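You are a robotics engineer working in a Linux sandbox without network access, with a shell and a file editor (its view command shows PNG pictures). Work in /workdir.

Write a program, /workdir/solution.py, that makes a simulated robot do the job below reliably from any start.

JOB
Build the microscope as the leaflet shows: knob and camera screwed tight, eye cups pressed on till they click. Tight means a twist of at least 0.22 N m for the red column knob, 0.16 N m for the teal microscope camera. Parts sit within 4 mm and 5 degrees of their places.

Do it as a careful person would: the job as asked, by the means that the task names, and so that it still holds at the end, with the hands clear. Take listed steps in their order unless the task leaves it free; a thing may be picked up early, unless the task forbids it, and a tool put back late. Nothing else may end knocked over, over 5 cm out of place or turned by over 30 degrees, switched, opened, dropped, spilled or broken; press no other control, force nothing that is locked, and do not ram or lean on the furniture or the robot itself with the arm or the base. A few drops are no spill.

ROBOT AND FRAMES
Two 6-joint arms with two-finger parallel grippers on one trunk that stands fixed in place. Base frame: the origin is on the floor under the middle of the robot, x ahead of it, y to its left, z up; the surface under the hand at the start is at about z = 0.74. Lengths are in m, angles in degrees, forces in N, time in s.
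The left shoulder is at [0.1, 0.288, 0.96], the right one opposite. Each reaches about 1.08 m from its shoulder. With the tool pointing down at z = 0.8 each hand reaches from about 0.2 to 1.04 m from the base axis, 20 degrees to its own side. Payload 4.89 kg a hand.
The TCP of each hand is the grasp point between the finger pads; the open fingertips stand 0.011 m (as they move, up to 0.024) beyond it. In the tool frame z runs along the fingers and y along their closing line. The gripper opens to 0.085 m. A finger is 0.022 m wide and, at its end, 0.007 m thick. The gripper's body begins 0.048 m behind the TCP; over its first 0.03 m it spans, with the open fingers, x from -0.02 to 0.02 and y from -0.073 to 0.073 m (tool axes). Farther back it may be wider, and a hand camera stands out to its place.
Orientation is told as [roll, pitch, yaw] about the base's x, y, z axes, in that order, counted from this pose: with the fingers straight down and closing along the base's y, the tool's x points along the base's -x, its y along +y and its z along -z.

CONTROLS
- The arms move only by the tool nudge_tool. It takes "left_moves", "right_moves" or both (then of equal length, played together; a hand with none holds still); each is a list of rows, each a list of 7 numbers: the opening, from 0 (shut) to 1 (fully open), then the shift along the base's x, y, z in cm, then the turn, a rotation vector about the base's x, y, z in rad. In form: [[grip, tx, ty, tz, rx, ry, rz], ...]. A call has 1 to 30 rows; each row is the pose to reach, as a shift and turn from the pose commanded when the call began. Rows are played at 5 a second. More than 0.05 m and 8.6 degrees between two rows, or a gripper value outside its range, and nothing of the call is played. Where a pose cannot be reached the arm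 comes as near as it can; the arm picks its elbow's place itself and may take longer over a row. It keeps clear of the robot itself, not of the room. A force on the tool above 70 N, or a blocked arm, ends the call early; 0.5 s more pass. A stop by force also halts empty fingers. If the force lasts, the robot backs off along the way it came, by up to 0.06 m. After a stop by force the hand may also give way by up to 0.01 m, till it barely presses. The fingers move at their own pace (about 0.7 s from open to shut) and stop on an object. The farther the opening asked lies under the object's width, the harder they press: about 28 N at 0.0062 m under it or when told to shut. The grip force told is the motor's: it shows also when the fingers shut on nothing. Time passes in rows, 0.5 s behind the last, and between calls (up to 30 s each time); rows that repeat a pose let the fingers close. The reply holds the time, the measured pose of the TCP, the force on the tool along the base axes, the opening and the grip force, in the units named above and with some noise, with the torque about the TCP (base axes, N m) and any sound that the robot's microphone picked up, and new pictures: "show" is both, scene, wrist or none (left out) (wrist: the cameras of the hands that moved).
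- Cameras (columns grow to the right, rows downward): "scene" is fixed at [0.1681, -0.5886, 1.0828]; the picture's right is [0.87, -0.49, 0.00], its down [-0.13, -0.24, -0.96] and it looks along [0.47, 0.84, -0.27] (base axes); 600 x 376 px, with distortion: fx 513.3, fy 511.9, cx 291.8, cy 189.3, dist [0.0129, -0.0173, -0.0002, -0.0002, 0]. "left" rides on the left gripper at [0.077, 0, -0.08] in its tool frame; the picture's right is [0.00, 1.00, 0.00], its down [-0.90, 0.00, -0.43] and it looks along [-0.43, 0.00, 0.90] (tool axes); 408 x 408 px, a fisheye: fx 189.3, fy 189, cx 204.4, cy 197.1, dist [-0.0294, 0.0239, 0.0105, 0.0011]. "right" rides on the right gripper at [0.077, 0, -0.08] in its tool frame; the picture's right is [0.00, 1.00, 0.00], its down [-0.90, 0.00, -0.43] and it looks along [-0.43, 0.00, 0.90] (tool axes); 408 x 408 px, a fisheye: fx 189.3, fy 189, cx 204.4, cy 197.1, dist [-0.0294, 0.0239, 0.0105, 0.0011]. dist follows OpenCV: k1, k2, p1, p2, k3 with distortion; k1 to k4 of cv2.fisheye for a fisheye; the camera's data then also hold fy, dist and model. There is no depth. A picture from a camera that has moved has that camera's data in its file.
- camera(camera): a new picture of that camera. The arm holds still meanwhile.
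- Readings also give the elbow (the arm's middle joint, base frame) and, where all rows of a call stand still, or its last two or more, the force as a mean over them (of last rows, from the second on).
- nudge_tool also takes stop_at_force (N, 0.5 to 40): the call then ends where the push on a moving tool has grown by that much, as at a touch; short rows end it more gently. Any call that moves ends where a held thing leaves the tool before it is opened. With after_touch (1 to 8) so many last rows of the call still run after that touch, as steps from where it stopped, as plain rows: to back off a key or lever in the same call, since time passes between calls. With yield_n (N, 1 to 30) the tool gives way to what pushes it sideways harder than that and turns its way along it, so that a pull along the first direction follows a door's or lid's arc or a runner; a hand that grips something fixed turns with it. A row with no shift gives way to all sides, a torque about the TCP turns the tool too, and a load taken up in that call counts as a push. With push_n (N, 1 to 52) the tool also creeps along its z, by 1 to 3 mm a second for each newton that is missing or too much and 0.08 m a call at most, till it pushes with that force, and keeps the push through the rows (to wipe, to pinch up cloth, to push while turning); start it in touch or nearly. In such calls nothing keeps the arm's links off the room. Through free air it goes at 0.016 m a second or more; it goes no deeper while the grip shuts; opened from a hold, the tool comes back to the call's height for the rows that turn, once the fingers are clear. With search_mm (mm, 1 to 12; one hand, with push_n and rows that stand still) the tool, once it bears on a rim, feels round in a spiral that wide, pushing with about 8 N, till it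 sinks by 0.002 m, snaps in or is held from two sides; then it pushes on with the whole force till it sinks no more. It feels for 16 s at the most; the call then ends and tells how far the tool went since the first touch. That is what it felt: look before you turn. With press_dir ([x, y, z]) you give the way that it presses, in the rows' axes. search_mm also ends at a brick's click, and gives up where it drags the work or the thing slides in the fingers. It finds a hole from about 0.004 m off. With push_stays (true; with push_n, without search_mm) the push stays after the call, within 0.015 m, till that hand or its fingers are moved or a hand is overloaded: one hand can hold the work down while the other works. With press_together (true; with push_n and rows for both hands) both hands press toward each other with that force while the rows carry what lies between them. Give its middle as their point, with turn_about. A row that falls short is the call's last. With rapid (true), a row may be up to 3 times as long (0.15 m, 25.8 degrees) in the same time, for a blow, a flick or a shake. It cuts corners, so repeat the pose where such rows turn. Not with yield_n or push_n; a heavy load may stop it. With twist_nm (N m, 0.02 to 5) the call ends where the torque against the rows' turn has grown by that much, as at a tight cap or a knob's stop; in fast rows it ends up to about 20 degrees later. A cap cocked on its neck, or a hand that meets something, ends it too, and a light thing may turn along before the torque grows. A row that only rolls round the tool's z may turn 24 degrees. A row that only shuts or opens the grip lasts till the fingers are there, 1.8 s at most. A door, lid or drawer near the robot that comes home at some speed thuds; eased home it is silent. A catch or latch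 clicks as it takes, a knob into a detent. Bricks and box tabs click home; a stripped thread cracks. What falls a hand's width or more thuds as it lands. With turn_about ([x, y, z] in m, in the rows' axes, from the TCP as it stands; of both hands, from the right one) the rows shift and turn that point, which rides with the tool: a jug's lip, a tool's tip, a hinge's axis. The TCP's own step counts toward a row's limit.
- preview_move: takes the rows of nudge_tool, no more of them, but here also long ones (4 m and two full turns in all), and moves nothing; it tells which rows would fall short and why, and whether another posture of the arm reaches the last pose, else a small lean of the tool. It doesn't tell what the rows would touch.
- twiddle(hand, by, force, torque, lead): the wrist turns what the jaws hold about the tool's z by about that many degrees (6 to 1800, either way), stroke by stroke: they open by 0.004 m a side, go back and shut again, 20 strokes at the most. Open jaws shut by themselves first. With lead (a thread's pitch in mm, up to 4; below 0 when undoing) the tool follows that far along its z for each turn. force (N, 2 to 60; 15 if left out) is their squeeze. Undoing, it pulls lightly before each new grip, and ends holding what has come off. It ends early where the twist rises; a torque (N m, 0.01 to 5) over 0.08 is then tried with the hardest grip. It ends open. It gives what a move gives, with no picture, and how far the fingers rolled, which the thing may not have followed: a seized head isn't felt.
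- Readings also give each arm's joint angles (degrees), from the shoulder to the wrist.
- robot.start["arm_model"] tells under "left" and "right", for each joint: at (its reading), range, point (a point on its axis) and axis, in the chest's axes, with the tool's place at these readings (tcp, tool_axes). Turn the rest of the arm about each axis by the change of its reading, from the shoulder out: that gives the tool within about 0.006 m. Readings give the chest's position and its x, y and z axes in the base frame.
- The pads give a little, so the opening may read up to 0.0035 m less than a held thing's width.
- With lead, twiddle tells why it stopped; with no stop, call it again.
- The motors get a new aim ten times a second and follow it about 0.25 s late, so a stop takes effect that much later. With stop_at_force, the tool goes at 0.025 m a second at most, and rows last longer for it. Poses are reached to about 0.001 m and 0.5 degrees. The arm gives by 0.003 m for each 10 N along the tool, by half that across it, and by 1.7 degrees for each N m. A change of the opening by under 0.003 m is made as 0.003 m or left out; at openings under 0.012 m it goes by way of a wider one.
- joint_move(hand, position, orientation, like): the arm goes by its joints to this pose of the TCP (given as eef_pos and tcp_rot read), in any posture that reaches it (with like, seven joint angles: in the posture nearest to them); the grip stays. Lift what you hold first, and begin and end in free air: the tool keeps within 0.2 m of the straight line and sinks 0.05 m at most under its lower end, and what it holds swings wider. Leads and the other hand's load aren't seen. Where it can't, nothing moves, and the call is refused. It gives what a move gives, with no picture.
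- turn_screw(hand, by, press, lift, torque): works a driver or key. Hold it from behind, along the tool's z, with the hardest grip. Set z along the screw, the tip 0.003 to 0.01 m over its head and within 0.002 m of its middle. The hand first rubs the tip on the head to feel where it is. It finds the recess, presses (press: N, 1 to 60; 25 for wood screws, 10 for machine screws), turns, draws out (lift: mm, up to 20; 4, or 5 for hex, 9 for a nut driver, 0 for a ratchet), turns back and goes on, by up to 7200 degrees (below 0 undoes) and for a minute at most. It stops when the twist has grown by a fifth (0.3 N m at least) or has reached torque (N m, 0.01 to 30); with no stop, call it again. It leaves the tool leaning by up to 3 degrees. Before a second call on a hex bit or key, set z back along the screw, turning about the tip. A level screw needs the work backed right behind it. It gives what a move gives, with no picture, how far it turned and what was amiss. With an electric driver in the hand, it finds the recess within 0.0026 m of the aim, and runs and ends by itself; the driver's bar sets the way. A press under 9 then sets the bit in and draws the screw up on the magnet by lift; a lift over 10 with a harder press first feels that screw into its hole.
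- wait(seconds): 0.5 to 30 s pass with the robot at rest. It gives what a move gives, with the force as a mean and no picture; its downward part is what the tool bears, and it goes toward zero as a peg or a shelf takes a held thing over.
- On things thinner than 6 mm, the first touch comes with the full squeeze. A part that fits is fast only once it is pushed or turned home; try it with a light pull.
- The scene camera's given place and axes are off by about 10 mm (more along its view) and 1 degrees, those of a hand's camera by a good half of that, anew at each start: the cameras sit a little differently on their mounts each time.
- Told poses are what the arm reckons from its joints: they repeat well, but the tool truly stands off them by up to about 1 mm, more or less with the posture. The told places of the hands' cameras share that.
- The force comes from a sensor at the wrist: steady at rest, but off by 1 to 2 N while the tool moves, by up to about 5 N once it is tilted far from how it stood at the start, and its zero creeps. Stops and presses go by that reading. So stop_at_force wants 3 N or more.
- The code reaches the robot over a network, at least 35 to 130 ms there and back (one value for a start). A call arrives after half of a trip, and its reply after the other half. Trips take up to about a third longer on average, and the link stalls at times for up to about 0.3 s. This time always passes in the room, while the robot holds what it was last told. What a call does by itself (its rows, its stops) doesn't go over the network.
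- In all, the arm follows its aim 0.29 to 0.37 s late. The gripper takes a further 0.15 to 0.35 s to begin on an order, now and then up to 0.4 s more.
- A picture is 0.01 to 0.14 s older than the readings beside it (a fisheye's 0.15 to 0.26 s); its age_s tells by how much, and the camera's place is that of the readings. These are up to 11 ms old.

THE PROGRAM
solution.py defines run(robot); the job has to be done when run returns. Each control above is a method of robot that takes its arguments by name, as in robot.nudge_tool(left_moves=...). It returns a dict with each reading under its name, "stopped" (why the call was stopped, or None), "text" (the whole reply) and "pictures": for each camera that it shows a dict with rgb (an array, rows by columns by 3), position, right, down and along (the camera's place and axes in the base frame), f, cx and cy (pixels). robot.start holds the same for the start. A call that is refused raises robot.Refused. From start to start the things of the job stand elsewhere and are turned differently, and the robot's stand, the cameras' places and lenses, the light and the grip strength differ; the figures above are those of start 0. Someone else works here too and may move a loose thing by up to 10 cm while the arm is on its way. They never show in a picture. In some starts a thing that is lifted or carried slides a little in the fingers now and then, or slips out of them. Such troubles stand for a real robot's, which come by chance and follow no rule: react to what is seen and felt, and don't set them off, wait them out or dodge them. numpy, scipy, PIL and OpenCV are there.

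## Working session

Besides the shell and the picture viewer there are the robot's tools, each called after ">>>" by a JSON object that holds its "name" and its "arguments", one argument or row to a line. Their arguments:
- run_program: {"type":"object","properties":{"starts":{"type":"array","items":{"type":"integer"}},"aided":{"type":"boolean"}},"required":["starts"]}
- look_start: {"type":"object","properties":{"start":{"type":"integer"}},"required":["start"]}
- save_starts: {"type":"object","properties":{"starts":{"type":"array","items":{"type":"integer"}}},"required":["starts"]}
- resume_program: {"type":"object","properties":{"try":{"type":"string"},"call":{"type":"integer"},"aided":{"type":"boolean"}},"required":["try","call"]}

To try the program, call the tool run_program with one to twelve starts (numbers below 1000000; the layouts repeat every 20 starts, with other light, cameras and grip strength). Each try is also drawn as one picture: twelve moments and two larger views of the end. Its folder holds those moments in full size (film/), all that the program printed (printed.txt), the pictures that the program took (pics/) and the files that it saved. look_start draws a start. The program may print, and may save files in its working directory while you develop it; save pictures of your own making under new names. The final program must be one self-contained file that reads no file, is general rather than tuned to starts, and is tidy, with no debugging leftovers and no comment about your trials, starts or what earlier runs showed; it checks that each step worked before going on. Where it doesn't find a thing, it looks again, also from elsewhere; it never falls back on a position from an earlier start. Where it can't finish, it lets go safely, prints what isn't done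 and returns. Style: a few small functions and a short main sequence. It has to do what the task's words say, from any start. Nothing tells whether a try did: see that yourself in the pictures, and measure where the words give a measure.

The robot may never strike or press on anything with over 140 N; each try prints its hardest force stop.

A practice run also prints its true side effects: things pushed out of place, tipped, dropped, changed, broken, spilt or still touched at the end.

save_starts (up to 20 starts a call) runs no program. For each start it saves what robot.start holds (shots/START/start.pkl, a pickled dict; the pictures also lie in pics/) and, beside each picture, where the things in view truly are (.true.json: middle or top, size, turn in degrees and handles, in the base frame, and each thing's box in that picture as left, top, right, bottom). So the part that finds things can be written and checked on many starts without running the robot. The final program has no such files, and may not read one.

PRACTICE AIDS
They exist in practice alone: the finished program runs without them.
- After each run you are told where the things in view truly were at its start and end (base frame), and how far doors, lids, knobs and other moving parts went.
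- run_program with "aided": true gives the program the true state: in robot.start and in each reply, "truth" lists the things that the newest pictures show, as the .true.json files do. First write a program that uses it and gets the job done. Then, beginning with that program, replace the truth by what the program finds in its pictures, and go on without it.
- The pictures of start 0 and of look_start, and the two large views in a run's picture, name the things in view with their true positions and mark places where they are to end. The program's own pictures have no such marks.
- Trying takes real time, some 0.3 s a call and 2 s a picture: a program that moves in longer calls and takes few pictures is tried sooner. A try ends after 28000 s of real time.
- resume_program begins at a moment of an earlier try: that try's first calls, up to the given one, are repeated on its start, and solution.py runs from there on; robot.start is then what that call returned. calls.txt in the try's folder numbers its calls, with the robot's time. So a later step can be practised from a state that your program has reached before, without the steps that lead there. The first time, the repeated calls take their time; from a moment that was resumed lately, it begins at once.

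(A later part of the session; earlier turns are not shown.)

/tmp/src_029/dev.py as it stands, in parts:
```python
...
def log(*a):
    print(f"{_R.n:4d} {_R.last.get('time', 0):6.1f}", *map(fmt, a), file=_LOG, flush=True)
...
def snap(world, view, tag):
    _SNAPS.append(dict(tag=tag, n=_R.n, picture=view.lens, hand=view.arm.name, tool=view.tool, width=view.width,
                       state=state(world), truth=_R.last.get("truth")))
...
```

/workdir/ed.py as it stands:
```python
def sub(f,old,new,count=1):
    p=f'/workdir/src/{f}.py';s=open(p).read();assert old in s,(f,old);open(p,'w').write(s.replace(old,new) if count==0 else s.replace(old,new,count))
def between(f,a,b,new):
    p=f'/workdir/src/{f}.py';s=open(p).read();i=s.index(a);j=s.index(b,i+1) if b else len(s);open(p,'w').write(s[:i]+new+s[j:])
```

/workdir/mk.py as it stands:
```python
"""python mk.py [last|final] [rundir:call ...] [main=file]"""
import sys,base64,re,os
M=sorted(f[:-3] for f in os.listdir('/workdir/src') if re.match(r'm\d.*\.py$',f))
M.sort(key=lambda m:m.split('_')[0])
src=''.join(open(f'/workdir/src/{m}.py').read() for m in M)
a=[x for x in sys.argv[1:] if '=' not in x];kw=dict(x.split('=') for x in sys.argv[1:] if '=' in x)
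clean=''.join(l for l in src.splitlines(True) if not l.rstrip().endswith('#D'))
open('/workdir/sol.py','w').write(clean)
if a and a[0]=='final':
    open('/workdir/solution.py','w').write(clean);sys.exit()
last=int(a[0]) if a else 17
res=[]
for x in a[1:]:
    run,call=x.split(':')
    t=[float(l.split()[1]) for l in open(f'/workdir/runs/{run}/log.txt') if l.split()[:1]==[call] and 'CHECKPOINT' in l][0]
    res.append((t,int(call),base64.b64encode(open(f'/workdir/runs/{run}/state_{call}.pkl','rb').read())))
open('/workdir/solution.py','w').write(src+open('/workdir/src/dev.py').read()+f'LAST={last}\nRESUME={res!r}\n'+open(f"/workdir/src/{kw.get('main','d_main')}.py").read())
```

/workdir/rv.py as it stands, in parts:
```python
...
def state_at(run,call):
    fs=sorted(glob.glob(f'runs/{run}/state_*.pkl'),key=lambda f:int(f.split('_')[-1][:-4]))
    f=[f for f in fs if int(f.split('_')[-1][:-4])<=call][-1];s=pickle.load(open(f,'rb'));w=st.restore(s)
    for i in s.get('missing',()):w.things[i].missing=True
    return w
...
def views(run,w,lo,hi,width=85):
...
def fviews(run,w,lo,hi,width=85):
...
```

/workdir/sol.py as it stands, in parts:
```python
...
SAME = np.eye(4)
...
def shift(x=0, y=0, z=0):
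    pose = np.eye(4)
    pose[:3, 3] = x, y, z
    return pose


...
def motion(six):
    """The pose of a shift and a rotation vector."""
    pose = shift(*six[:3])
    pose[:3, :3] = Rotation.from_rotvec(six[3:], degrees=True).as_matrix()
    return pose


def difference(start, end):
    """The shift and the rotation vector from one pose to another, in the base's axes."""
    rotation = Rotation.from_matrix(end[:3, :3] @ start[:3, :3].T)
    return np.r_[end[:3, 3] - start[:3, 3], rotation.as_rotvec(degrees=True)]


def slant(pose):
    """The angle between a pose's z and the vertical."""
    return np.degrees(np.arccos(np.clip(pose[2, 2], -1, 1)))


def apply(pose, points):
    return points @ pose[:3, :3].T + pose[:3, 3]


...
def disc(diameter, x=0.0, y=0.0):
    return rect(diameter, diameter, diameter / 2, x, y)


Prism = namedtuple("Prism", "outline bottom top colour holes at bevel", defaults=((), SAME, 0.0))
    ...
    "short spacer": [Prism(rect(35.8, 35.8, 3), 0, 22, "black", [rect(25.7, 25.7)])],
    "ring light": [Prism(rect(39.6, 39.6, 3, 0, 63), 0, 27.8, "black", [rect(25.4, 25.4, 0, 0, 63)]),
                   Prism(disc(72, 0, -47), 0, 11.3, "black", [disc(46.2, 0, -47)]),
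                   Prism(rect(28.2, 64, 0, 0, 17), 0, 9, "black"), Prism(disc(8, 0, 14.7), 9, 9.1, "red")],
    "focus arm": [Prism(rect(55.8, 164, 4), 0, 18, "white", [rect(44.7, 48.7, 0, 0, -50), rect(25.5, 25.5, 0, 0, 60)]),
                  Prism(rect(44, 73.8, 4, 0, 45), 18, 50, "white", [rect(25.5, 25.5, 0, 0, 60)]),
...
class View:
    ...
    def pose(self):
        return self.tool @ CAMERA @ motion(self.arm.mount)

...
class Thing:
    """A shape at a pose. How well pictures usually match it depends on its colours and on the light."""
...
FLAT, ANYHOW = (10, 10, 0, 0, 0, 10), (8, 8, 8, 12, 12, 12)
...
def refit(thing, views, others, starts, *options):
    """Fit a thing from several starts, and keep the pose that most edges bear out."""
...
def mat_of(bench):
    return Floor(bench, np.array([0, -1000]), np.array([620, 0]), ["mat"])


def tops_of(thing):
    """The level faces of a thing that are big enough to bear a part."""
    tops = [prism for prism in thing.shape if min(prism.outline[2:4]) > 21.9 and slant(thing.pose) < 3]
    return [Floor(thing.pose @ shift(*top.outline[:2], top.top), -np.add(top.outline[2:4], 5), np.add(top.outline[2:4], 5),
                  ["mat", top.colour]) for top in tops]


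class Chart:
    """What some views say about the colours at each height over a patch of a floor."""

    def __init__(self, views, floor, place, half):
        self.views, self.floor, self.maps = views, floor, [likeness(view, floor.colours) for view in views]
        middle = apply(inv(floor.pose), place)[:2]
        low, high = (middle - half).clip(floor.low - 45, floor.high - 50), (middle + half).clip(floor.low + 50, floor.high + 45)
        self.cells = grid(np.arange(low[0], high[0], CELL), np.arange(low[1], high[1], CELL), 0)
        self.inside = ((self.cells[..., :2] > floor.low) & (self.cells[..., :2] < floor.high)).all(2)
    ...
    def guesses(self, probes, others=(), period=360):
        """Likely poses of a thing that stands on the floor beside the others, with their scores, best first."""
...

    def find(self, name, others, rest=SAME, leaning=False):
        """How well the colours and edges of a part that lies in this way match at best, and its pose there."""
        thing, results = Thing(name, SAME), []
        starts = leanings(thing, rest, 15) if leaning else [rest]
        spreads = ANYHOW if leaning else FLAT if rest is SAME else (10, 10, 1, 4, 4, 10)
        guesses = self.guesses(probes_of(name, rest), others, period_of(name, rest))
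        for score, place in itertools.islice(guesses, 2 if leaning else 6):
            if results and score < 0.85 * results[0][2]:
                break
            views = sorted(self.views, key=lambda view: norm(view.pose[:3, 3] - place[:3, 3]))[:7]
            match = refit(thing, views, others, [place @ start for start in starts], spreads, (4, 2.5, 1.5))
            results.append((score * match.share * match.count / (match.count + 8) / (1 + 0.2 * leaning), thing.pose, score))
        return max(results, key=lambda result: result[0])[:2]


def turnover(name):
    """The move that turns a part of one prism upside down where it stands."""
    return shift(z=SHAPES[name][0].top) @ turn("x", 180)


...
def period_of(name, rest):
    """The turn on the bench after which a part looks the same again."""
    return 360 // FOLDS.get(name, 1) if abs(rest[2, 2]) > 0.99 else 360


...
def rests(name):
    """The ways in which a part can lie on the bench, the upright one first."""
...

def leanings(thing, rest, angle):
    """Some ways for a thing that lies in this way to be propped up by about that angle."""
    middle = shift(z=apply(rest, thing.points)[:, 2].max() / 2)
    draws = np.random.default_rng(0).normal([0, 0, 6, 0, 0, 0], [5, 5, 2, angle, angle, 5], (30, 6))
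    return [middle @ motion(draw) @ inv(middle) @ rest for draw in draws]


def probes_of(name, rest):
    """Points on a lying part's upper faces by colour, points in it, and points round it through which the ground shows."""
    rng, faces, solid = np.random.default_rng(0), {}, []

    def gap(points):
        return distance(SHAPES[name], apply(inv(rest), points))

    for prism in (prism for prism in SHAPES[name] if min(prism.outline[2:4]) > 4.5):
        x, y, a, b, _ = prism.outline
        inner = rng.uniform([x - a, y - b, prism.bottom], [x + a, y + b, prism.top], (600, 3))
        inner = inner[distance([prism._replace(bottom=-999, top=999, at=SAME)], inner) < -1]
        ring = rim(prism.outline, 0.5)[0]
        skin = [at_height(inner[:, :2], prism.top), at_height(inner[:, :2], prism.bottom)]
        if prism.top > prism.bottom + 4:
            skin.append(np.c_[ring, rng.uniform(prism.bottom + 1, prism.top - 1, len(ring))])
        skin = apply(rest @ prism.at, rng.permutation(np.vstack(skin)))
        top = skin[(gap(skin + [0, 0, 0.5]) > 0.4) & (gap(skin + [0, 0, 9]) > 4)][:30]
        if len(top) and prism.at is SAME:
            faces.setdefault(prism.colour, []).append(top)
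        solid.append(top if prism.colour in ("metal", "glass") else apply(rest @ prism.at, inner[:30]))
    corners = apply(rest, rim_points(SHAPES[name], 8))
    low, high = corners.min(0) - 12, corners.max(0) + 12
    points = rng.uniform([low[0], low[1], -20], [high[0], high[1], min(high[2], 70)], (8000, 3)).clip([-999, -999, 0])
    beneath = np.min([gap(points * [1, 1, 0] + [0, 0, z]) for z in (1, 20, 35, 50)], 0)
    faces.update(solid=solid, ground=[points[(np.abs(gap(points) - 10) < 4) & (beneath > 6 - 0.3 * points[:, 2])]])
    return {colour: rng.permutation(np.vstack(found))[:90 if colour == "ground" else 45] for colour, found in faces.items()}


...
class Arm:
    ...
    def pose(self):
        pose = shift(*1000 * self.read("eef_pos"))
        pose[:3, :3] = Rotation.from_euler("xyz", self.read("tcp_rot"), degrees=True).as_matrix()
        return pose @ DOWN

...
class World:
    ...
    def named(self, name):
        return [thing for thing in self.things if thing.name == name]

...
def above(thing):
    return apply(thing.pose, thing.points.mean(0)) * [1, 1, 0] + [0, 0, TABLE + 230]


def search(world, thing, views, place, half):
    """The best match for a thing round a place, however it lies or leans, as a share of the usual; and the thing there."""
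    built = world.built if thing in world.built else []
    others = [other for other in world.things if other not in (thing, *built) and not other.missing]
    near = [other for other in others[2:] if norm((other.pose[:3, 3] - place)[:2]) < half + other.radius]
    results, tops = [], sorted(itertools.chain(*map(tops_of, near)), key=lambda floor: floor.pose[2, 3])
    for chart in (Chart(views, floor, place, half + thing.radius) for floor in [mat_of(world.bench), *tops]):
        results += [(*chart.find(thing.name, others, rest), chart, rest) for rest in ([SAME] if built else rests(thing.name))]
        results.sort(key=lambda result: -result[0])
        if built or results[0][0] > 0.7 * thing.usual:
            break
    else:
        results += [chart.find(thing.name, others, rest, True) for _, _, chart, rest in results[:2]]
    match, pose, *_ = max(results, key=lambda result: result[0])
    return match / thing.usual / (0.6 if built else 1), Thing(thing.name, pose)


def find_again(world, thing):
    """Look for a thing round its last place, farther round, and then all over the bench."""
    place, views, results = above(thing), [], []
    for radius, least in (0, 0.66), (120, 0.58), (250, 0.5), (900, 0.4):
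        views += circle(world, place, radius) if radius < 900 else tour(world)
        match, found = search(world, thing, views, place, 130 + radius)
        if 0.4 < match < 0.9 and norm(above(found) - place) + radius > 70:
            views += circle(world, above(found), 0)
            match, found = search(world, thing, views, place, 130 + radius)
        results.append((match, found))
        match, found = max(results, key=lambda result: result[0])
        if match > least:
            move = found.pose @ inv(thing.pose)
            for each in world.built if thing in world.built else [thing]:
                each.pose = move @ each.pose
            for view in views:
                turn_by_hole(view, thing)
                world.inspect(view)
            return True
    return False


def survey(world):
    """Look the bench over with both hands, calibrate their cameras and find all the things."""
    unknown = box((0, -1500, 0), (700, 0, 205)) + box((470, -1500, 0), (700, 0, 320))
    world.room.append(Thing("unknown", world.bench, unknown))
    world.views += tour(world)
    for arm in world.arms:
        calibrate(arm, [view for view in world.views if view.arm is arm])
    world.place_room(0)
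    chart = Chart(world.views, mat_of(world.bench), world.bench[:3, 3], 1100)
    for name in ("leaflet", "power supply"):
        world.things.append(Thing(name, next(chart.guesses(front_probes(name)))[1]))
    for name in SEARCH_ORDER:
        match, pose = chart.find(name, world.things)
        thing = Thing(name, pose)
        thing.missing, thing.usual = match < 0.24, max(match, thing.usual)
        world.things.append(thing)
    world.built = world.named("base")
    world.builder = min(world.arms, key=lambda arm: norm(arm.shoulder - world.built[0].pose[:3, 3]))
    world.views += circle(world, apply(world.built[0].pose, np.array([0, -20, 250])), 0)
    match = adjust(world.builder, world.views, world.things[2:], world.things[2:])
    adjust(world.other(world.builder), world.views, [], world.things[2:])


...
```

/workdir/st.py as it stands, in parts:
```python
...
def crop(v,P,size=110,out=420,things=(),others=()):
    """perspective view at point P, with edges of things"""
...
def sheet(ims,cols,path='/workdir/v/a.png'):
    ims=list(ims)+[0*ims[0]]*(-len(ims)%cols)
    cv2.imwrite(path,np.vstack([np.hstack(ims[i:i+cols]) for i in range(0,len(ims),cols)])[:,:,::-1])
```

View /workdir/v/a.png

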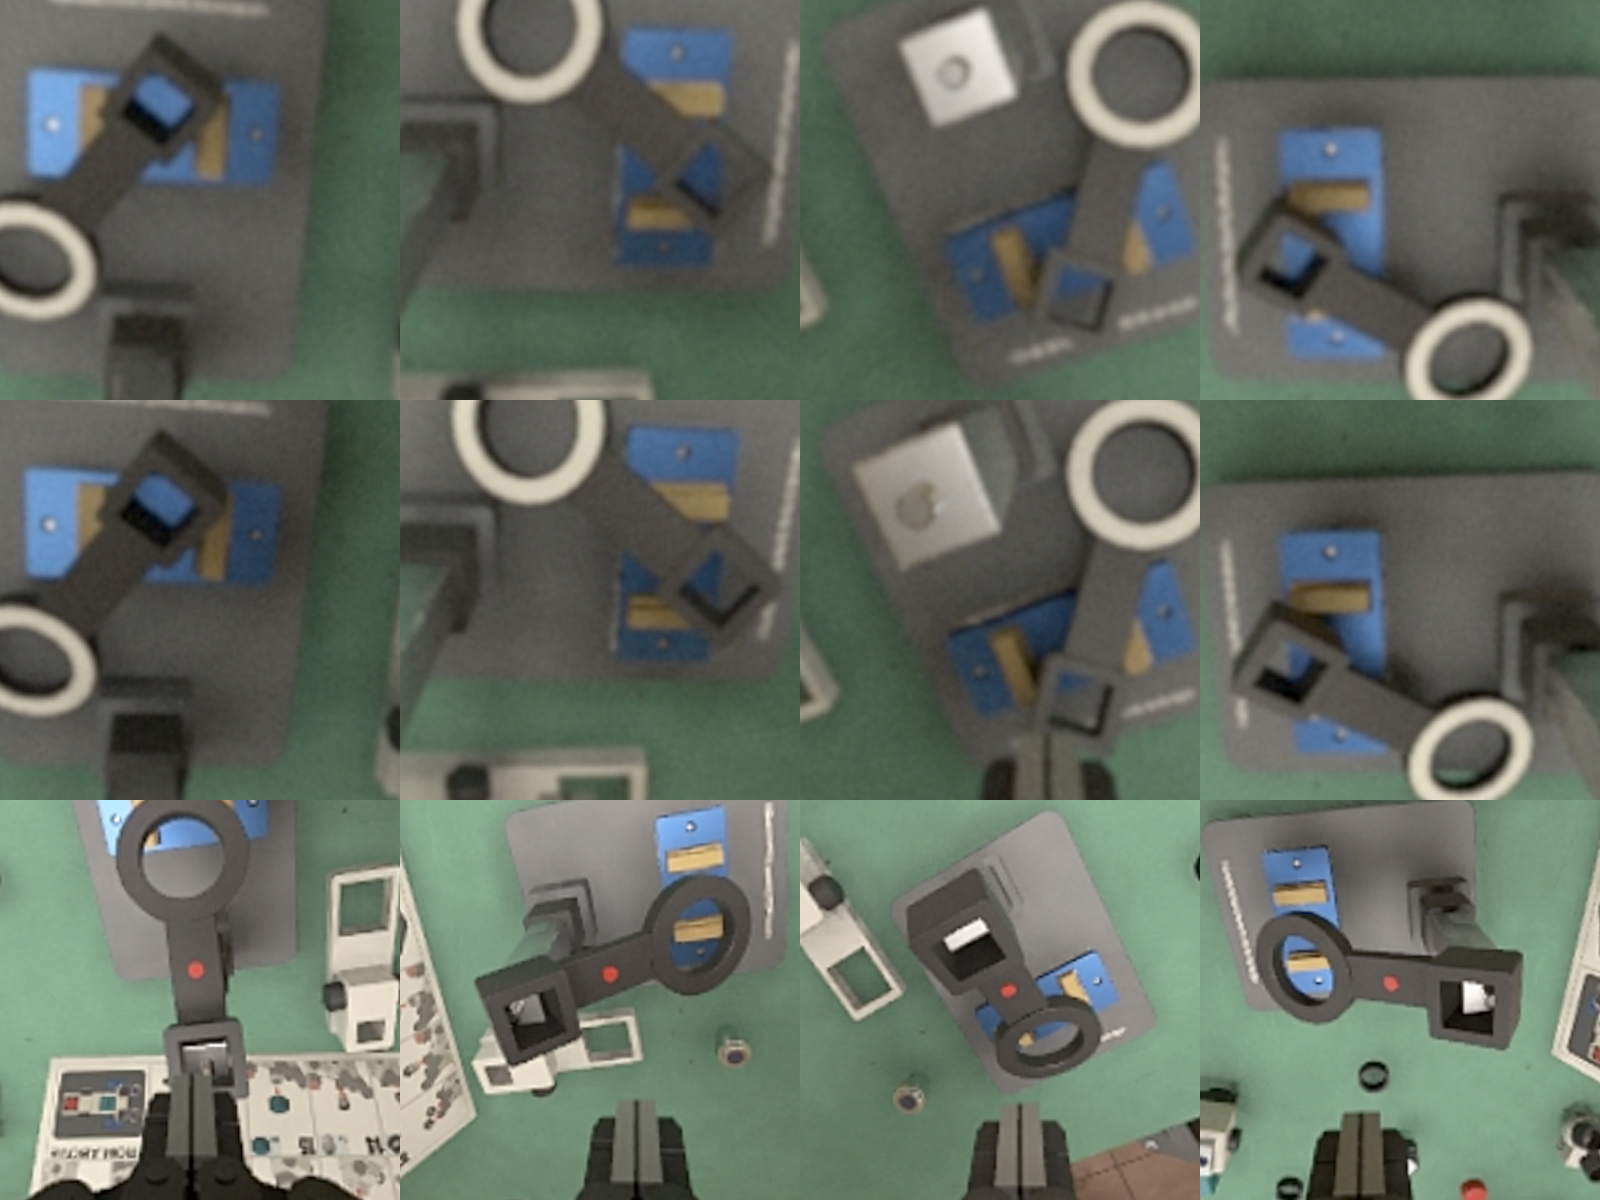

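```bash
cd /workdir && export OMP_NUM_THREADS=1 OPENBLAS_NUM_THREADS=1 && python - <<'E'
from ed import *
sub('m1b_parts','''                   Prism(disc(72, 0, -47), 0, 11.3, "black", [disc(46.2, 0, -47)]),
''','''                   Prism(disc(72, 0, -47), 0, 11.3, "black", [disc(46.2, 0, -47)]),
                   Prism(disc(70, 0, -47), -0.2, 0, "white", [disc(48, 0, -47)]),
''')
sub('m2c_find','''if min(prism.outline[2:4]) > 21.9 and slant(thing.pose) < 3]''','''if min(prism.outline[2:4]) > 21.9 and prism.top > 1 and slant(thing.pose) < 3]''')
sub('m4_world','''    for chart in (Chart(views, floor, place, half + thing.radius) for floor in [mat_of(world.bench), *tops]):
        results += [(*chart.find(thing.name, others, rest), chart, rest) for rest in ([SAME] if built else rests(thing.name))]
''','''    for floor in [mat_of(world.bench), *tops]:
        chart = Chart(views, floor, place, half + thing.radius)
        results += [(*chart.find(thing.name, others, rest), floor, rest) for rest in ([SAME] if built else rests(thing.name))]
''')
sub('m4_world','''        results += [chart.find(thing.name, others, rest, True) for _, _, chart, rest in results[:2]]
''','''        results += [Chart(views, floor, pose[:3, 3], 60).find(thing.name, others, rest, True) for _, pose, floor, rest in results[:2]]
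''')
E
python mk.py 17; cat > t_ring.py <<'E'
from rv import *
from st import *
import time,resource,sol
w=state_at('031_start417',174);V=fviews('031_start417',w,220,227,0)
th=w.named('ring light')[0];th.missing=False
print(len(V),[ (round(slant(r)),difference(SAME,r).round()) for r in rests('ring light')])
place=above(th);others=[o for o in w.things if o is not th]
for fl in [mat_of(w.bench),*itertools.chain(*map(tops_of,w.built))]:
    ch=Chart(V,fl,place,130+th.radius)
    for r in rests('ring light'):
        t=time.time();g=next(ch.guesses(probes_of(th.name,r),others,360));m,p=ch.find(th.name,others,r)
        print(round(fl.pose[2,3]),round(slant(r)),'%.2f'%g[0],difference(SAME,inv(w.built[0].pose)@g[1]).round(),'%.2f'%m,(inv(w.built[0].pose)@p)[:3,3].round(),'%.1fs'%(time.time()-t))
t=time.time();m,f=search(w,th,V,place,130);print(m,slant(f.pose),(inv(w.built[0].pose)@f.pose)[:3,3],time.time()-t,resource.getrusage(0).ru_maxrss//1024)
sheet([crop(v,apply(w.built[0].pose,np.array([-25,0,40.])),220,400,[f],others) for v in V],4)
E
python t_ring.py
```

```text
4 [(0, array([0., 0., 0., 0., 0., 0.])), (173, array([  0.,   9.,  22., 173.,   0.,   0.])), (90, array([  7.,  -9.,  30., -12., -89.,   0.])), (90, array([ -7.,  -9.,  30., -12.,  89.,   0.])), (90, array([  0.,  -8.,  83., -90.,   0.,   0.]))]
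740 0 0.40 [-96. -51.   0.   0.   0. -22.] 0.03 [-130.  -57.    0.] 1.4s
740 173 0.38 [-133.  -34.    0.    0.    0.   56.] 0.07 [-132.   -7.   22.] 1.3s
740 90 0.38 [-121.  -16.    0.    0.    0.   98.] 0.04 [-117.   -7.   30.] 1.5s
740 90 0.40 [-114.  -54.    0.   -0.   -0. -133.] 0.06 [ -84. -108.   30.] 1.5s
740 90 0.41 [ 191. -155.    0.    0.    0.  -72.] 0.02 [ 187. -152.   83.] 1.1s
758 0 0.50 [ -0.  11.  18.   0.   0. 170.] 0.05 [15.  0. 18.] 1.3s
758 173 0.56 [  6.  29.  18.   0.   0. -85.] 0.22 [21.  5. 41.] 0.7s
758 90 0.51 [ 9.  5. 18.  0.  0. -8.] 0.06 [15. -6. 48.] 1.5s
758 90 0.51 [  -0.   14.   18.   -0.   -0. -171.] 0.06 [-21.   6.  48.] 1.4s
758 90 0.48 [  6.   2.  18.   0.   0. -45.] 0.07 [ 39.  30. 101.] 1.6s
788 0 0.33 [-27.  54.  48.   0.   0. 164.] 0.04 [19. 49. 48.] 1.2s
788 173 0.27 [-21.  48.  48.   0.   0. -67.] 0.02 [-12.  53.  70.] 0.4s
788 90 0.35 [-21.  48.  48.   0.   0.  64.] 0.04 [11. 45. 78.] 1.4s
788 90 0.37 [-21.  48.  48.   0.   0.  55.] 0.04 [-17.  38.  78.] 1.4s
788 90 0.46 [21. 48. 48.  0.  0. 75.] 0.06 [ 28.  57. 131.] 1.4s
766 0 0.00 [ 110.   41.   26.   -0.   -0. -180.] 0.00 [107.  38.  26.] 1.1s
766 173 0.00 [ 110.   41.   26.   -0.   -0. -180.] 0.00 [107.  33.  48.] 1.3s
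766 90 0.00 [ 110.   41.   26.   -0.   -0. -180.] 0.00 [99. 48. 56.] 1.3s
766 90 0.00 [ 110.   41.   26.   -0.   -0. -180.] 0.00 [116.  51.  56.] 1.2s
766 90 0.00 [ 110.   41.   26.   -0.   -0. -180.] 0.00 [110.  49. 109.] 1.3s
778 0 0.48 [  1. -50.  38.   0.   0. 107.] 0.05 [ -9. -21.  38.] 0.9s
778 173 0.34 [ -2. -41.  38.  -0.   0. -54.] 0.04 [  4. -32.  60.] 1.5s
778 90 0.47 [-11. -44.  38.   0.   0. 129.] 0.06 [  7. -15.  67.] 1.5s
778 90 0.47 [-11. -35.  38.   0.   0. 122.] 0.07 [-19.  -4.  67.] 1.5s
778 90 0.47 [  7. -17.  38.  -0.   0. -75.] 0.05 [ -1. -20. 120.] 1.5s
0.5461161 174.1966197252091 [21.41  5.35 40.72] 68.79513597488403 240
```

View /workdir/v/a.png

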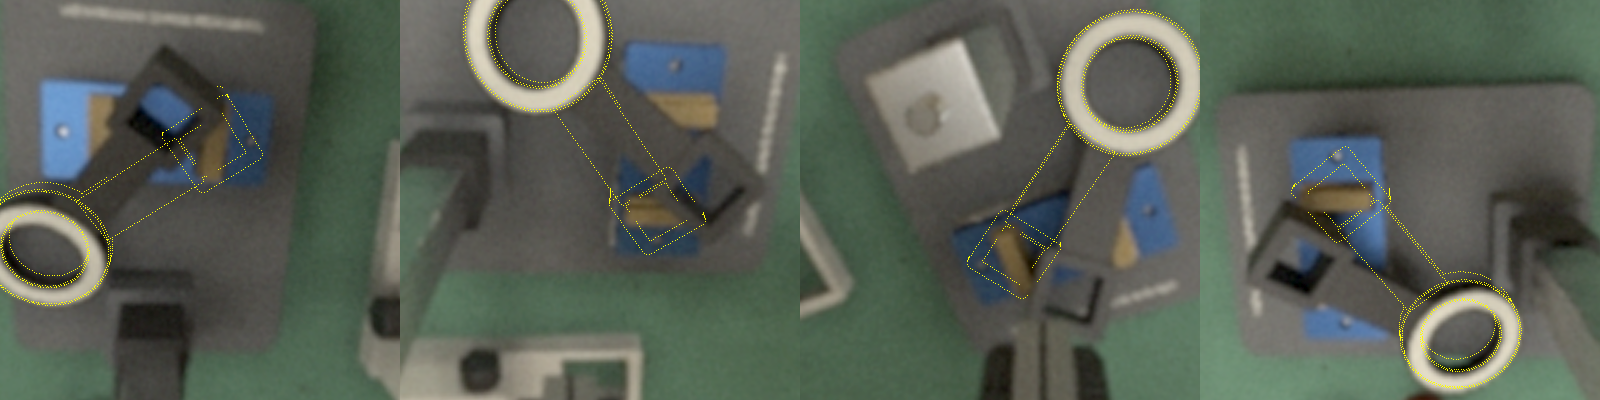

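```bash
cd /workdir && cat t_again.py; cat t_lean2.py | head -30; grep -H " again " runs/0{16,17,18,19,2*,3*}*/log.txt | awk '{ n=split($0,a,"] "); split(a[3],b," "); s=b[1]+0; if ((s>8 && s<80)||(s>100&&s<165)) print }' | sed -E 's/\[([0-9.]+ [0-9.]+)[0-9. ]* ([0-9.]+ [0-9.]+)\] \[/[\1 .. \2] [/' | cut -c6-135
```

```text
"""replay 'again' events: python t_again.py RUN..."""
import st,rv,re,sys,time,glob
from sol import *
for run in sorted(sum([glob.glob(f'runs/{p}*') for p in sys.argv[1:]],[])):
    run=run[5:];L=open(f'runs/{run}/log.txt').read().splitlines();u={};last=0
    for l in L:
        if m:=re.search(r'found (.*?) (0\.\d+)',l):u.setdefault(m[1],[]).append(float(m[2]))
        if 'CHECKPOINT' in l:last=int(l.split()[0])
        if (m:=re.search(r'again (\D*?) [\[0].*?\] \[(.*?)\] (\S+)',l)) and m[1] in u and 'heat' not in m[1]:
            n=int(l.split()[0]);w=rv.state_at(run,last);P=np.array(m[2].split(),float)
            t=min([t for t in w.named(m[1]) if t not in w.built or m[1]=='base'],key=lambda t:norm(t.pose[:2,3]-P[:2])-1000*t.missing);t.missing=False;t.usual=max(.4,np.mean(u[m[1]]))
            V=rv.views(run,w,last+1,n);t0=time.time();r,f=search(w,t,V,above(t),130 if len(V)<=8 else 250)
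            print(run,n,m[1],len(V),f'{r:.2f}',f.pose[:3,3],f'{slant(f.pose):.0f}','was',P,m[3],round(time.time()-t0),flush=True)
import rv,st,glob,json
from sol import *
w=rv.state_at('018_start219',76)
V=rv.views('018_start219',w,0,200)
ps=w.things[1];ims=[]
V.sort(key=lambda v:-in_sight(v,ps,[])/norm(v.pose[:3,3]-ps.pose[:3,3]))
last=[]
for v in V:
    if any(norm(v.pose[:3,3]-p)<60 for p in last):continue
    last.append(v.pose[:3,3]);im=cv2.resize((255*(v.rgb/255.)**.7).astype(np.uint8),None,fx=1.4,fy=1.4,interpolation=cv2.INTER_CUBIC)
    pts,_=edges(ps.shape,apply(inv(ps.pose),v.pose[:3,3]),4);W=apply(ps.pose,pts);W=W[~hidden(ps,v.pose[:3,3],W,-.4)]
    for q in v.project(W):cv2.circle(im,tuple(int(x) for x in (q+.5)*1.4),0,(255,255,0),1)
    print(v.n,v.pose[:3,3]);ims.append(im)
    if len(ims)==6:break
st.sheet(ims,3)
t=Thing(ps.name,ps.pose);print(locate(t,V[:14],[],(10,10,10,0,0,5)),difference(ps.pose,t.pose))
017_start104/log.txt: 146  379.3 again zoom body [0.10 0.13 .. 0.16 0.62] [583.33 179.31 810.32] 133.21 [-23.89 -61.90 70.32 116.8
017_start109/log.txt:  52  147.1 again zoom body [0.12 0.11 .. 0.12 0.18] [747.47 64.91 810.74] 134.52 [2.42 -159.36 70.74 143.78 
017_start115/log.txt: 265  737.1 again zoom body [0.09 0.07 .. 0.05 0.20] [952.93 -14.15 810.96] 136.10 [280.74 -239.39 70.96 -165
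017_start115/log.txt: 274  778.6 again zoom body [0.09 0.06 .. 0.06 0.10] [908.17 -37.49 810.85] 135.22 [235.98 -262.74 70.85 -71.
017_start115/log.txt: 283  822.2 again zoom body [0.08 0.06 .. 0.04 0.08] [746.44 -129.72 811.06] 132.87 [74.25 -354.97 71.06 137.
017_start115/log.txt: 309  919.0 again zoom body [0.08 0.07 .. 0.04 0.05] [884.89 289.62 756.98] 69.83 [212.70 64.37 16.98 2.05 69
017_start115/log.txt: 344 1052.9 again zoom body [0.10 0.06 .. 0.05 0.21] [952.12 -13.34 811.01] 134.98 [279.93 -238.59 71.01 -165
018_start219/log.txt: 466 1210.3 again eyepiece [0.24 0.19 .. 0.25 0.10] [832.17 -163.50 746.53] 13.87 [6.30 6.11 6.53 4.90 -13.37
022_start301/log.txt:  66  178.7 again board holder 0.66 [0.19 0.10 .. 0.36 0.10] [597.84 392.39 759.61] 23.40 [3.98 -4.25 19.61 -
022_start301/log.txt:  75  215.0 again board holder 0.66 [0.16 0.12 .. 0.30 0.34] [597.80 392.42 759.97] 23.40 [3.94 -4.22 19.97 -
022_start301/log.txt:  84  263.0 again board holder 0.66 [0.19 0.11 .. 0.30 0.33] [597.79 392.40 759.98] 23.52 [3.93 -4.23 19.98 -
022_start301/log.txt:  93  311.8 again board holder 0.66 [0.17 0.11 .. 0.34 0.33] [598.01 392.39 759.52] 22.84 [4.14 -4.25 19.52 -
022_start301/log.txt: 102  363.4 again board holder 0.66 [0.20 0.14 .. 0.37 0.11] [597.87 392.35 759.76] 22.74 [4.01 -4.29 19.76 -
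022_start303/log.txt:  77  198.8 again board holder 0.61 [0.05 0.05 .. 0.06 0.05] [572.36 329.15 795.50] 72.86 [-40.99 38.83 55.50
022_start303/log.txt:  86  243.7 again board holder 0.61 [0.05 0.05 .. 0.06 0.07] [565.82 281.03 821.99] 76.98 [-47.53 -9.29 81.99
022_start303/log.txt: 121  385.2 again board holder 0.61 [0.06 0.06 .. 0.06 0.08] [542.74 -189.94 769.08] 67.07 [-70.61 -480.25 29
022_start309/log.txt:  66  169.9 again board holder 0.68 [0.26 0.12 .. 0.47 0.15] [530.24 356.37 751.75] 11.43 [1.52 -4.64 11.75 -
022_start309/log.txt: 327  758.7 again zoom body 0.53 [0.49 0.25 .. 0.11 0.10] [721.07 206.26 757.00] 68.02 [14.25 24.01 17.00 -21
022_start312/log.txt:  53  152.7 again heat pad 0.75 [0.45 0.20 .. 0.63 0.16] [735.76 -520.58 750.94] 10.02 [2.27 2.38 10.94 3.54 
022_start313/log.txt:  81  199.1 again board holder 0.53 [0.27 0.11 .. 0.45 0.15] [358.75 423.14 751.39] 10.09 [11.38 -2.82 11.39 
022_start313/log.txt: 379  903.5 again zoom body 0.51 [0.14 0.12 .. 0.19 0.12] [452.25 -69.80 806.66] 126.93 [10.43 -227.54 66.66 
022_start313/log.txt: 388  954.0 again zoom body 0.51 [0.51 0.20 .. 0.08 0.08] [454.26 -88.27 757.31] 68.55 [12.44 -246.01 17.31 -
022_start318/log.txt:  84  216.5 again board holder 0.60 [0.26 0.11 .. 0.38 0.10] [469.42 494.24 756.54] 14.00 [-0.37 -5.54 16.54 
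022_start318/log.txt:  93  252.5 again board holder 0.60 [0.13 0.11 .. 0.37 0.14] [469.38 494.33 756.55] 13.88 [-0.41 -5.46 16.55 
022_start318/log.txt: 102  300.1 again board holder 0.60 [0.17 0.12 .. 0.37 0.14] [469.37 494.34 756.61] 13.98 [-0.42 -5.45 16.61 
022_start318/log.txt: 196  552.5 again jaw 0.57 [0.05 0.03 .. 0.05 0.02] [343.61 558.74 769.87] 112.69 [-106.49 130.87 29.87 12.55
022_start318/log.txt: 205  586.0 again jaw 0.57 [0.07 0.04 .. 0.10 0.03] [339.80 600.35 760.86] 71.55 [-110.31 172.48 20.86 -71.56
022_start318/log.txt: 214  628.2 again jaw 0.57 [0.07 0.05 .. 0.10 0.10] [339.09 673.19 762.80] 77.72 [-111.02 245.32 22.80 -77.64
022_start318/log.txt: 241  708.0 again jaw 0.57 [0.14 0.12 .. 0.14 0.15] [484.81 -125.35 738.38] 22.77 [34.71 -553.23 -1.62 -21.10
027_start301/log.txt: 756 1990.9 again eye cup 0.44 [0.04 0.03 .. 0.12 0.04] [392.71 24.29 767.85] 116.60 [-102.09 56.63 10.98 80.
027_start303/log.txt:  52  141.6 again heat pad 0.77 [0.33 0.20 .. 0.49 0.31] [612.45 194.25 754.59] 15.13 [-4.60 5.15 14.59 -1.29
027_start303/log.txt:  61  173.7 again heat pad 0.77 [0.30 0.25 .. 0.47 0.35] [612.48 194.28 754.74] 15.50 [-4.57 5.18 14.74 -0.87
027_start303/log.txt:  70  219.8 again heat pad 0.77 [0.32 0.28 .. 0.49 0.18] [612.38 194.17 754.57] 15.15 [-4.67 5.07 14.57 -1.06
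027_start303/log.txt: 323  847.8 again zoom body 0.46 [0.57 0.22 .. 0.09 0.08] [491.41 416.99 756.79] 68.39 [-12.92 15.50 16.79 96
027_start305/log.txt:  67  168.4 again board holder 0.59 [0.16 0.11 .. 0.30 0.28] [521.16 368.66 759.37] 17.46 [0.03 4.50 19.37 0.
027_start305/log.txt:  76  203.9 again board holder 0.59 [0.14 0.10 .. 0.32 0.29] [521.16 368.61 759.32] 17.62 [0.03 4.45 19.32 0.
027_start305/log.txt:  85  254.7 again board holder 0.59 [0.16 0.11 .. 0.31 0.30] [520.94 368.47 759.29] 17.63 [-0.19 4.31 19.29 1
027_start305/log.txt:  94  304.8 again board holder 0.59 [0.16 0.10 .. 0.31 0.26] [520.94 368.47 759.29] 17.63 [-0.19 4.31 19.29 1
027_start305/log.txt: 103  355.8 again board holder 0.59 [0.15 0.10 .. 0.29 0.21] [521.14 368.56 759.32] 17.93 [0.01 4.40 19.32 1.
027_start305/log.txt: 353  940.7 again knob 0.71 [0.23 0.17 .. 0.28 0.25] [527.67 238.63 788.13] 17.95 [-17.86 71.94 48.13 -19.46 
027_start305/log.txt: 362  976.9 again knob 0.71 [0.24 0.15 .. 0.35 0.24] [530.21 244.50 784.49] 25.95 [-15.32 77.81 44.49 21.14 1
027_start305/log.txt: 371 1026.2 again knob 0.71 [0.25 0.16 .. 0.32 0.22] [529.57 243.04 784.39] 20.28 [-15.96 76.35 44.39 14.09 1
027_start305/log.txt: 380 1075.8 again knob 0.71 [0.25 0.15 .. 0.31 0.23] [529.57 243.04 784.39] 20.28 [-15.96 76.35 44.39 14.09 1
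027_start305/log.txt: 389 1126.7 again knob 0.71 [0.24 0.16 .. 0.32 0.25] [529.94 242.10 784.68] 17.49 [-15.60 75.41 44.68 12.83 1
027_start305/log.txt: 415 1215.4 again knob 0.71 [0.26 0.15 .. 0.31 0.23] [529.92 242.25 784.19] 17.49 [-15.62 75.56 44.19 12.63 1
027_start305/log.txt: 424 1265.7 again knob 0.71 [0.29 0.16 .. 0.33 0.23] [531.51 240.90 786.97] 17.32 [-14.03 74.21 46.97 17.16 6
027_start305/log.txt: 561 1641.6 again zoom body 0.51 [0.54 0.26 .. 0.10 0.09] [488.68 198.37 757.03] 68.66 [-61.52 0.60 17.03 64.
027_start305/log.txt: 621 1821.5 again eyepiece 0.40 [0.13 0.10 .. 0.20 0.10] [799.47 -163.93 924.80] 145.76 [120.03 -320.34 184.8
027_start305/log.txt: 694 2159.1 again eyepiece 0.40 [0.10 0.10 .. 0.08 0.13] [638.70 -159.79 795.66] 156.55 [182.05 -265.54 41.04
027_start305/log.txt: 703 2208.1 again eyepiece 0.40 [0.18 0.11 .. 0.20 0.11] [811.64 -280.43 931.69] 163.17 [354.98 -386.18 177.0
027_start305/log.txt: 803 2589.1 again eyepiece 0.40 [0.14 0.13 .. 0.25 0.14] [792.96 -173.07 926.46] 154.87 [114.63 -331.90 186.4
027_start305/log.txt: 885 2977.6 again eyepiece 0.40 [0.10 0.10 .. 0.09 0.11] [571.63 251.76 997.67] 158.13 [114.97 146.01 243.05 
027_start316/log.txt:  53  149.2 again heat pad 0.57 [0.30 0.14 .. 0.43 0.08] [808.37 172.42 752.28] 9.82 [-34.56 29.52 12.28 9.80
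030_start301/log.txt: 552 1417.5 again eye cup 0.45 [0.14 0.14 .. 0.14 0.10] [581.82 303.96 966.70] 113.63 [115.34 127.40 226.70 3
030_start301/log.txt: 561 1466.1 again eye cup 0.45 [0.14 0.11 .. 0.20 0.08] [687.71 331.24 932.53] 114.07 [221.22 154.68 192.53 -
030_start301/log.txt: 605 1664.0 again eye cup 0.45 [0.10 0.10 .. 0.12 0.09] [646.75 331.55 858.10] 107.85 [180.26 154.99 118.10 7
031_start400/log.txt: 263  643.0 again head 0.43 [0.07 0.07 .. 0.09 0.06] [928.41 -24.66 790.28] 104.28 [70.34 66.68 50.28 -91.46 
031_start400/log.txt: 272  698.7 again head 0.43 [0.07 0.07 .. 0.07 0.05] [863.33 180.05 791.42] 104.00 [5.26 271.40 51.42 94.78 6
031_start408/log.txt: 201  511.0 again ring light 0.51 [0.11 0.10 .. 0.10 0.11] [578.76 58.39 838.72] 112.88 [-156.62 -177.09 98.7
031_start417/log.txt:  75  198.3 again heat pad 0.66 [0.17 0.13 .. 0.44 0.17] [698.72 322.43 767.60] 26.22 [5.31 69.39 9.60 -26.15
031_start417/log.txt:  84  237.8 again heat pad 0.66 [0.17 0.14 .. 0.49 0.13] [698.79 322.67 767.57] 26.13 [5.38 69.62 9.57 -26.08
```

```bash
cd /workdir && export OMP_NUM_THREADS=1 OPENBLAS_NUM_THREADS=1 && python - <<'E'
from ed import *
between('m2c_find','''    def find(self, name, others, rest=SAME, leaning=False):''','''def turnover(name):''','''    def find(self, name, others, rest=SAME):
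        """The best match for a part that lies in this way."""
        thing, finds = Thing(name, SAME), []
        spreads = FLAT if rest is SAME else (10, 10, 1, 4, 4, 10)
        for colour, place in itertools.islice(self.guesses(probes_of(name, rest), others, period_of(name, rest)), 6):
            if finds and colour < 0.85 * finds[0].colour:
                break
            match = refit(thing, nearest(self.views, place), others, [place @ rest], spreads, (4, 2.5, 1.5))
            finds.append(Find(colour * credit(match), colour, thing.pose))
        return max(finds, key=lambda find: find.merit)


def nearest(views, pose):
    return sorted(views, key=lambda view: norm(view.pose[:3, 3] - pose[:3, 3]))[:7]


def credit(match):
    return match.share * match.count / (match.count + 8)


def jiggle(name, find, views, others):
    """Fit a part that may be propped up anyhow, from many starts that are each tipped about some point of it."""
    thing, rng = Thing(name, find.pose), np.random.default_rng(0)
    for _ in range(3):
        pivots = [shift(*point) for point in rng.choice(apply(thing.pose, thing.points), 24)]
        tips = [pivot @ motion(rng.normal([0, 0, 3, 0, 0, 0], [3, 3, 3, 14, 14, 14])) @ inv(pivot) for pivot in pivots]
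        match = refit(thing, nearest(views, find.pose), others, [tip @ thing.pose for tip in [SAME, *tips]], ANYHOW, (4, 2.5, 1.5))
    return Find(find.colour * credit(match) / 1.2, find.colour, thing.pose)


''')
between('m2c_find','''def leanings(thing, rest, angle):''','''def probes_of(''','')
sub('m2c_find','''class Chart:''','''# How well a part matches by its colours and edges together, by its colours alone, and at which pose.
Find = namedtuple("Find", "merit colour pose")


class Chart:''')
between('m4_world','''    results, tops = [], sorted(''','''def find_again(''','''    finds, tops = [], sorted(itertools.chain(*map(tops_of, near)), key=lambda floor: floor.pose[2, 3])
    for floor in [mat_of(world.bench), *tops]:
        chart = Chart(views, floor, place, half + thing.radius)
        finds += [chart.find(thing.name, others, rest) for rest in ([SAME] if built else rests(thing.name))]
        finds.sort(key=lambda find: -find.merit)
        if built or finds[0].merit > 0.7 * thing.usual:
            break
    else:
        finds += [jiggle(thing.name, find, views, others) for find in finds[:2]]
    merit, _, pose = max(finds, key=lambda find: find.merit)
    log("again", thing.name, thing.usual, np.array([f.merit for f in finds[:2] + finds[2:][-2:]]), pose[:3, 3], slant(pose), difference(thing.pose, pose)); [snap(world, v, "again") for v in views[-4:]]  #D
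    return merit / thing.usual / (0.6 if built else 1), Thing(thing.name, pose)


''')
sub('m4_world','''        match, pose = chart.find(name, world.things)
        log("found", name, match, pose)  #D
        thing = Thing(name, pose)
        thing.missing, thing.usual = match < 0.24, max(match, thing.usual)
''','''        merit, _, pose = chart.find(name, world.things)
        log("found", name, merit, pose)  #D
        thing = Thing(name, pose)
        thing.missing, thing.usual = merit < 0.24, max(merit, thing.usual)
''')
E
cat ed.py; python mk.py 17; grep -n "def find\|^def turnover\|^def probes_of\|leanings\|def find_again" sol.py
cat > t_jig.py <<'E'
import st,rv,re,sys,time,glob,resource
from sol import *
C=[('031_start417',174,'ring light',(220,227),.4),('031_start417',57,'heat pad',(87,92),.66),('017_start104',146,'zoom body',0,.5),('022_start301',66,'board holder',0,.66),('022_start309',66,'board holder',0,.68),('022_start312',53,'heat pad',0,.75),('022_start313',81,'board holder',0,.53),
('022_start318',84,'board holder',0,.6),('027_start303',52,'heat pad',0,.77),('027_start305',67,'board holder',0,.59),('027_start305',353,'knob',0,.71),('027_start316',53,'heat pad',0,.57),('027_start312',67,'board holder',0,.65),('027_start316',141,'jaw',0,.5)]
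ims=[]
for run,n,name,fs,u in C[int(sys.argv[1])::int(sys.argv[2])]:
    w=rv.state_at(run,n if fs else n-1)
    t=max(w.named(name),key=lambda t:t.missing);t.missing=False;t.usual=u
    V=rv.fviews(run,w,*fs,0) if fs else rv.views(run,w,n-8,n)
    t0=time.time();r,f=search(w,t,V,above(t),130)
    print(run,n,name,len(V),f'{r:.2f} {r*u:.2f}',f.pose[:3,3],f'{slant(f.pose):.0f}',round(time.time()-t0),resource.getrusage(0).ru_maxrss//1024,flush=True)
    ims+=[st.crop(v,apply(f.pose,f.points.mean(0)),max(120,2.4*f.radius),300,[f],[o for o in w.things if o is not t]) for v in V[:2]]
st.sheet(ims,4,f'v/j{sys.argv[1]}.png')
E
python t_jig.py 0 2 & python t_jig.py 1 2; wait
```

```text
def sub(f,old,new,count=1):
    p=f'/workdir/src/{f}.py';s=open(p).read();assert old in s,(f,old);open(p,'w').write(s.replace(old,new) if count==0 else s.replace(old,new,count))
def between(f,a,b,new):
    p=f'/workdir/src/{f}.py';s=open(p).read();i=s.index(a);j=s.index(b,i+1) if b else len(s);open(p,'w').write(s[:i]+new+s[j:])
461:def find_bench(views):
544:    def find(self, name, others, rest=SAME):
574:def turnover(name):
622:def probes_of(name, rest):
985:def find_again(world, thing):
031_start417 57 heat pad 3 0.60 0.40 [698.38 322.93 770.35] 27 16 168
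022_start301 66 board holder 4 0.53 0.35 [596.83 392.92 761.18] 23 29 190
022_start312 53 heat pad 4 0.83 0.62 [ 735.49 -519.82  752.07] 10 18 190
031_start417 174 ring light 4 0.62 0.25 [733.92 225.11 799.63] 158 74 200
017_start104 146 zoom body 4 1.05 0.52 [584.51 178.03 809.82] 134 7 200
022_start318 84 board holder 4 0.63 0.38 [469.55 493.14 754.98] 13 28 195
022_start309 66 board holder 4 0.66 0.45 [530.49 357.64 754.96] 12 28 200
027_start305 67 board holder 4 0.50 0.30 [520.36 367.51 757.84] 17 28 196
022_start313 81 board holder 4 0.81 0.43 [359.21 421.87 748.73] 9 28 200
027_start316 53 heat pad 4 0.59 0.33 [806.6  173.31 752.03] 9 20 196
027_start316 141 jaw 4 0.80 0.40 [740.95 584.51 759.09] 89 3 196
027_start303 52 heat pad 4 0.49 0.37 [613.74 194.46 755.16] 16 16 200
027_start305 353 knob 4 0.40 0.28 [527.75 244.89 788.45] 39 23 200
027_start312 67 board holder 4 0.22 0.14 [ 890.36 -313.86  776.69] 77 30 200
```

```bash
cd /workdir && export OMP_NUM_THREADS=1 OPENBLAS_NUM_THREADS=1 && python - <<'E'
from ed import *
sub('m2c_find','''    for _ in range(3):
        pivots = [shift(*point) for point in rng.choice(apply(thing.pose, thing.points), 24)]
        tips = [pivot @ motion(rng.normal([0, 0, 3, 0, 0, 0], [3, 3, 3, 14, 14, 14])) @ inv(pivot) for pivot in pivots]
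''','''    for rise, angle in (5, 15), (3, 15), (0, 6), (0, 1):
        pivots = [shift(*point) for point in rng.choice(apply(thing.pose, thing.points), 22)]
        tips = [pivot @ motion(rng.normal([0, 0, rise, 0, 0, 0], [3, 3, 4] + [angle] * 3)) @ inv(pivot) for pivot in pivots]
''')
E
python mk.py 17; grep again runs/029_start312/log.txt | head -3 | cut -c1-220; grep -E "DROPPED|again" runs/027_start312/log.txt | head -4 | cut -c1-220; cp runs/027_start312/views.pkl runs/029_start312/; ls runs/029_start312/pics | grep png | cut -c1-3 | head -30 | tr '\n' ' '; head -3 runs/029_start312/calls.txt;  grep -c camera runs/029_start312/calls.txt; python t_jig.py 0 2 & python t_jig.py 1 2; wait
```

```text
  67  179.2 again board holder 0.65 [0.20 0.14 0.11 0.09 0.09 0.09 0.08 0.07 0.07 0.06 0.05 0.05 0.05 0.03 0.03 0.03 0.02 0.01 0.34 0.15] [888.50 -294.48 789.12] 7.98 [86.03 6.40 49.12 6.80 -4.27 -25.28]
  76  227.0 again board holder 0.65 [0.22 0.14 0.11 0.10 0.08 0.07 0.07 0.06 0.06 0.06 0.06 0.05 0.05 0.04 0.03 0.03 0.01 0.01 0.35 0.14] [888.51 -294.32 789.16] 7.94 [86.04 6.56 49.16 6.87 -4.09 -25.24]
  85  278.2 again board holder 0.65 [0.21 0.15 0.09 0.09 0.09 0.08 0.07 0.07 0.06 0.06 0.06 0.06 0.05 0.05 0.04 0.04 0.04 0.03 0.03 0.03 0.02 0.02 0.01 0.01 0.36 0.15] [888.52 -294.32 789.29] 7.92 [86.04 6.56 49.29 6.85 
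  58  159.3 DROPPED board holder 10 19 rel base [67.25 56.21 276.30] slant 0.14
  67  179.1 again board holder 0.65 [0.13 0.10 0.09 0.08 0.07 0.07 0.07 0.06 0.04 0.04 0.03 0.03 0.15 0.10] [889.94 -307.77 773.55] 91.18 [87.46 -6.89 33.55 30.30 -115.20 114.99]
  76  225.4 again board holder 0.65 [0.11 0.08 0.08 0.07 0.07 0.06 0.06 0.06 0.05 0.05 0.05 0.04 0.04 0.04 0.03 0.03 0.03 0.01 0.13 0.08] [890.10 -307.77 774.28] 91.17 [87.62 -6.89 34.28 30.27 -115.19 114.98]
  85  276.2 again board holder 0.65 [0.11 0.08 0.07 0.07 0.07 0.07 0.06 0.06 0.05 0.05 0.05 0.05 0.05 0.04 0.04 0.03 0.03 0.01 0.14 0.12] [890.09 -307.76 773.99] 91.26 [87.61 -6.88 33.99 29.79 -115.66 115.23]
077 079 082 086 089 091 093 097 100 102 104 108 111 113 115 119 122 124 126 129 132 134 136 138 140 142 146 148 150 152 1 2.6 s nudge_tool
2 5.3 s nudge_tool
3 5.5 s camera
52
031_start417 57 heat pad 3 0.60 0.40 [698.39 322.94 770.32] 27 18 167
022_start301 66 board holder 4 0.53 0.35 [596.84 392.96 761.07] 23 33 191
022_start312 53 heat pad 4 0.84 0.63 [ 735.49 -519.84  752.01] 10 20 191
031_start417 174 ring light 4 0.73 0.29 [726.29 217.22 798.85] 160 79 202
017_start104 146 zoom body 4 1.05 0.52 [584.51 178.03 809.82] 134 6 202
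022_start318 84 board holder 4 0.63 0.38 [469.55 493.14 754.97] 13 30 193
022_start309 66 board holder 4 0.66 0.45 [530.53 357.63 754.92] 12 32 202
027_start305 67 board holder 4 0.51 0.30 [520.37 367.54 757.74] 17 31 196
022_start313 81 board holder 4 0.81 0.43 [359.23 421.87 748.79] 9 32 202
027_start316 53 heat pad 4 0.57 0.33 [806.53 173.29 752.16] 9 23 196
027_start316 141 jaw 4 0.80 0.40 [740.95 584.51 759.09] 89 3 196
027_start303 52 heat pad 4 0.49 0.38 [613.74 194.45 755.14] 16 18 202
027_start305 353 knob 4 0.44 0.31 [530.44 244.35 784.78] 28 26 202
027_start312 67 board holder 4 0.24 0.16 [ 848.35 -298.38  817.49] 81 34 202
```

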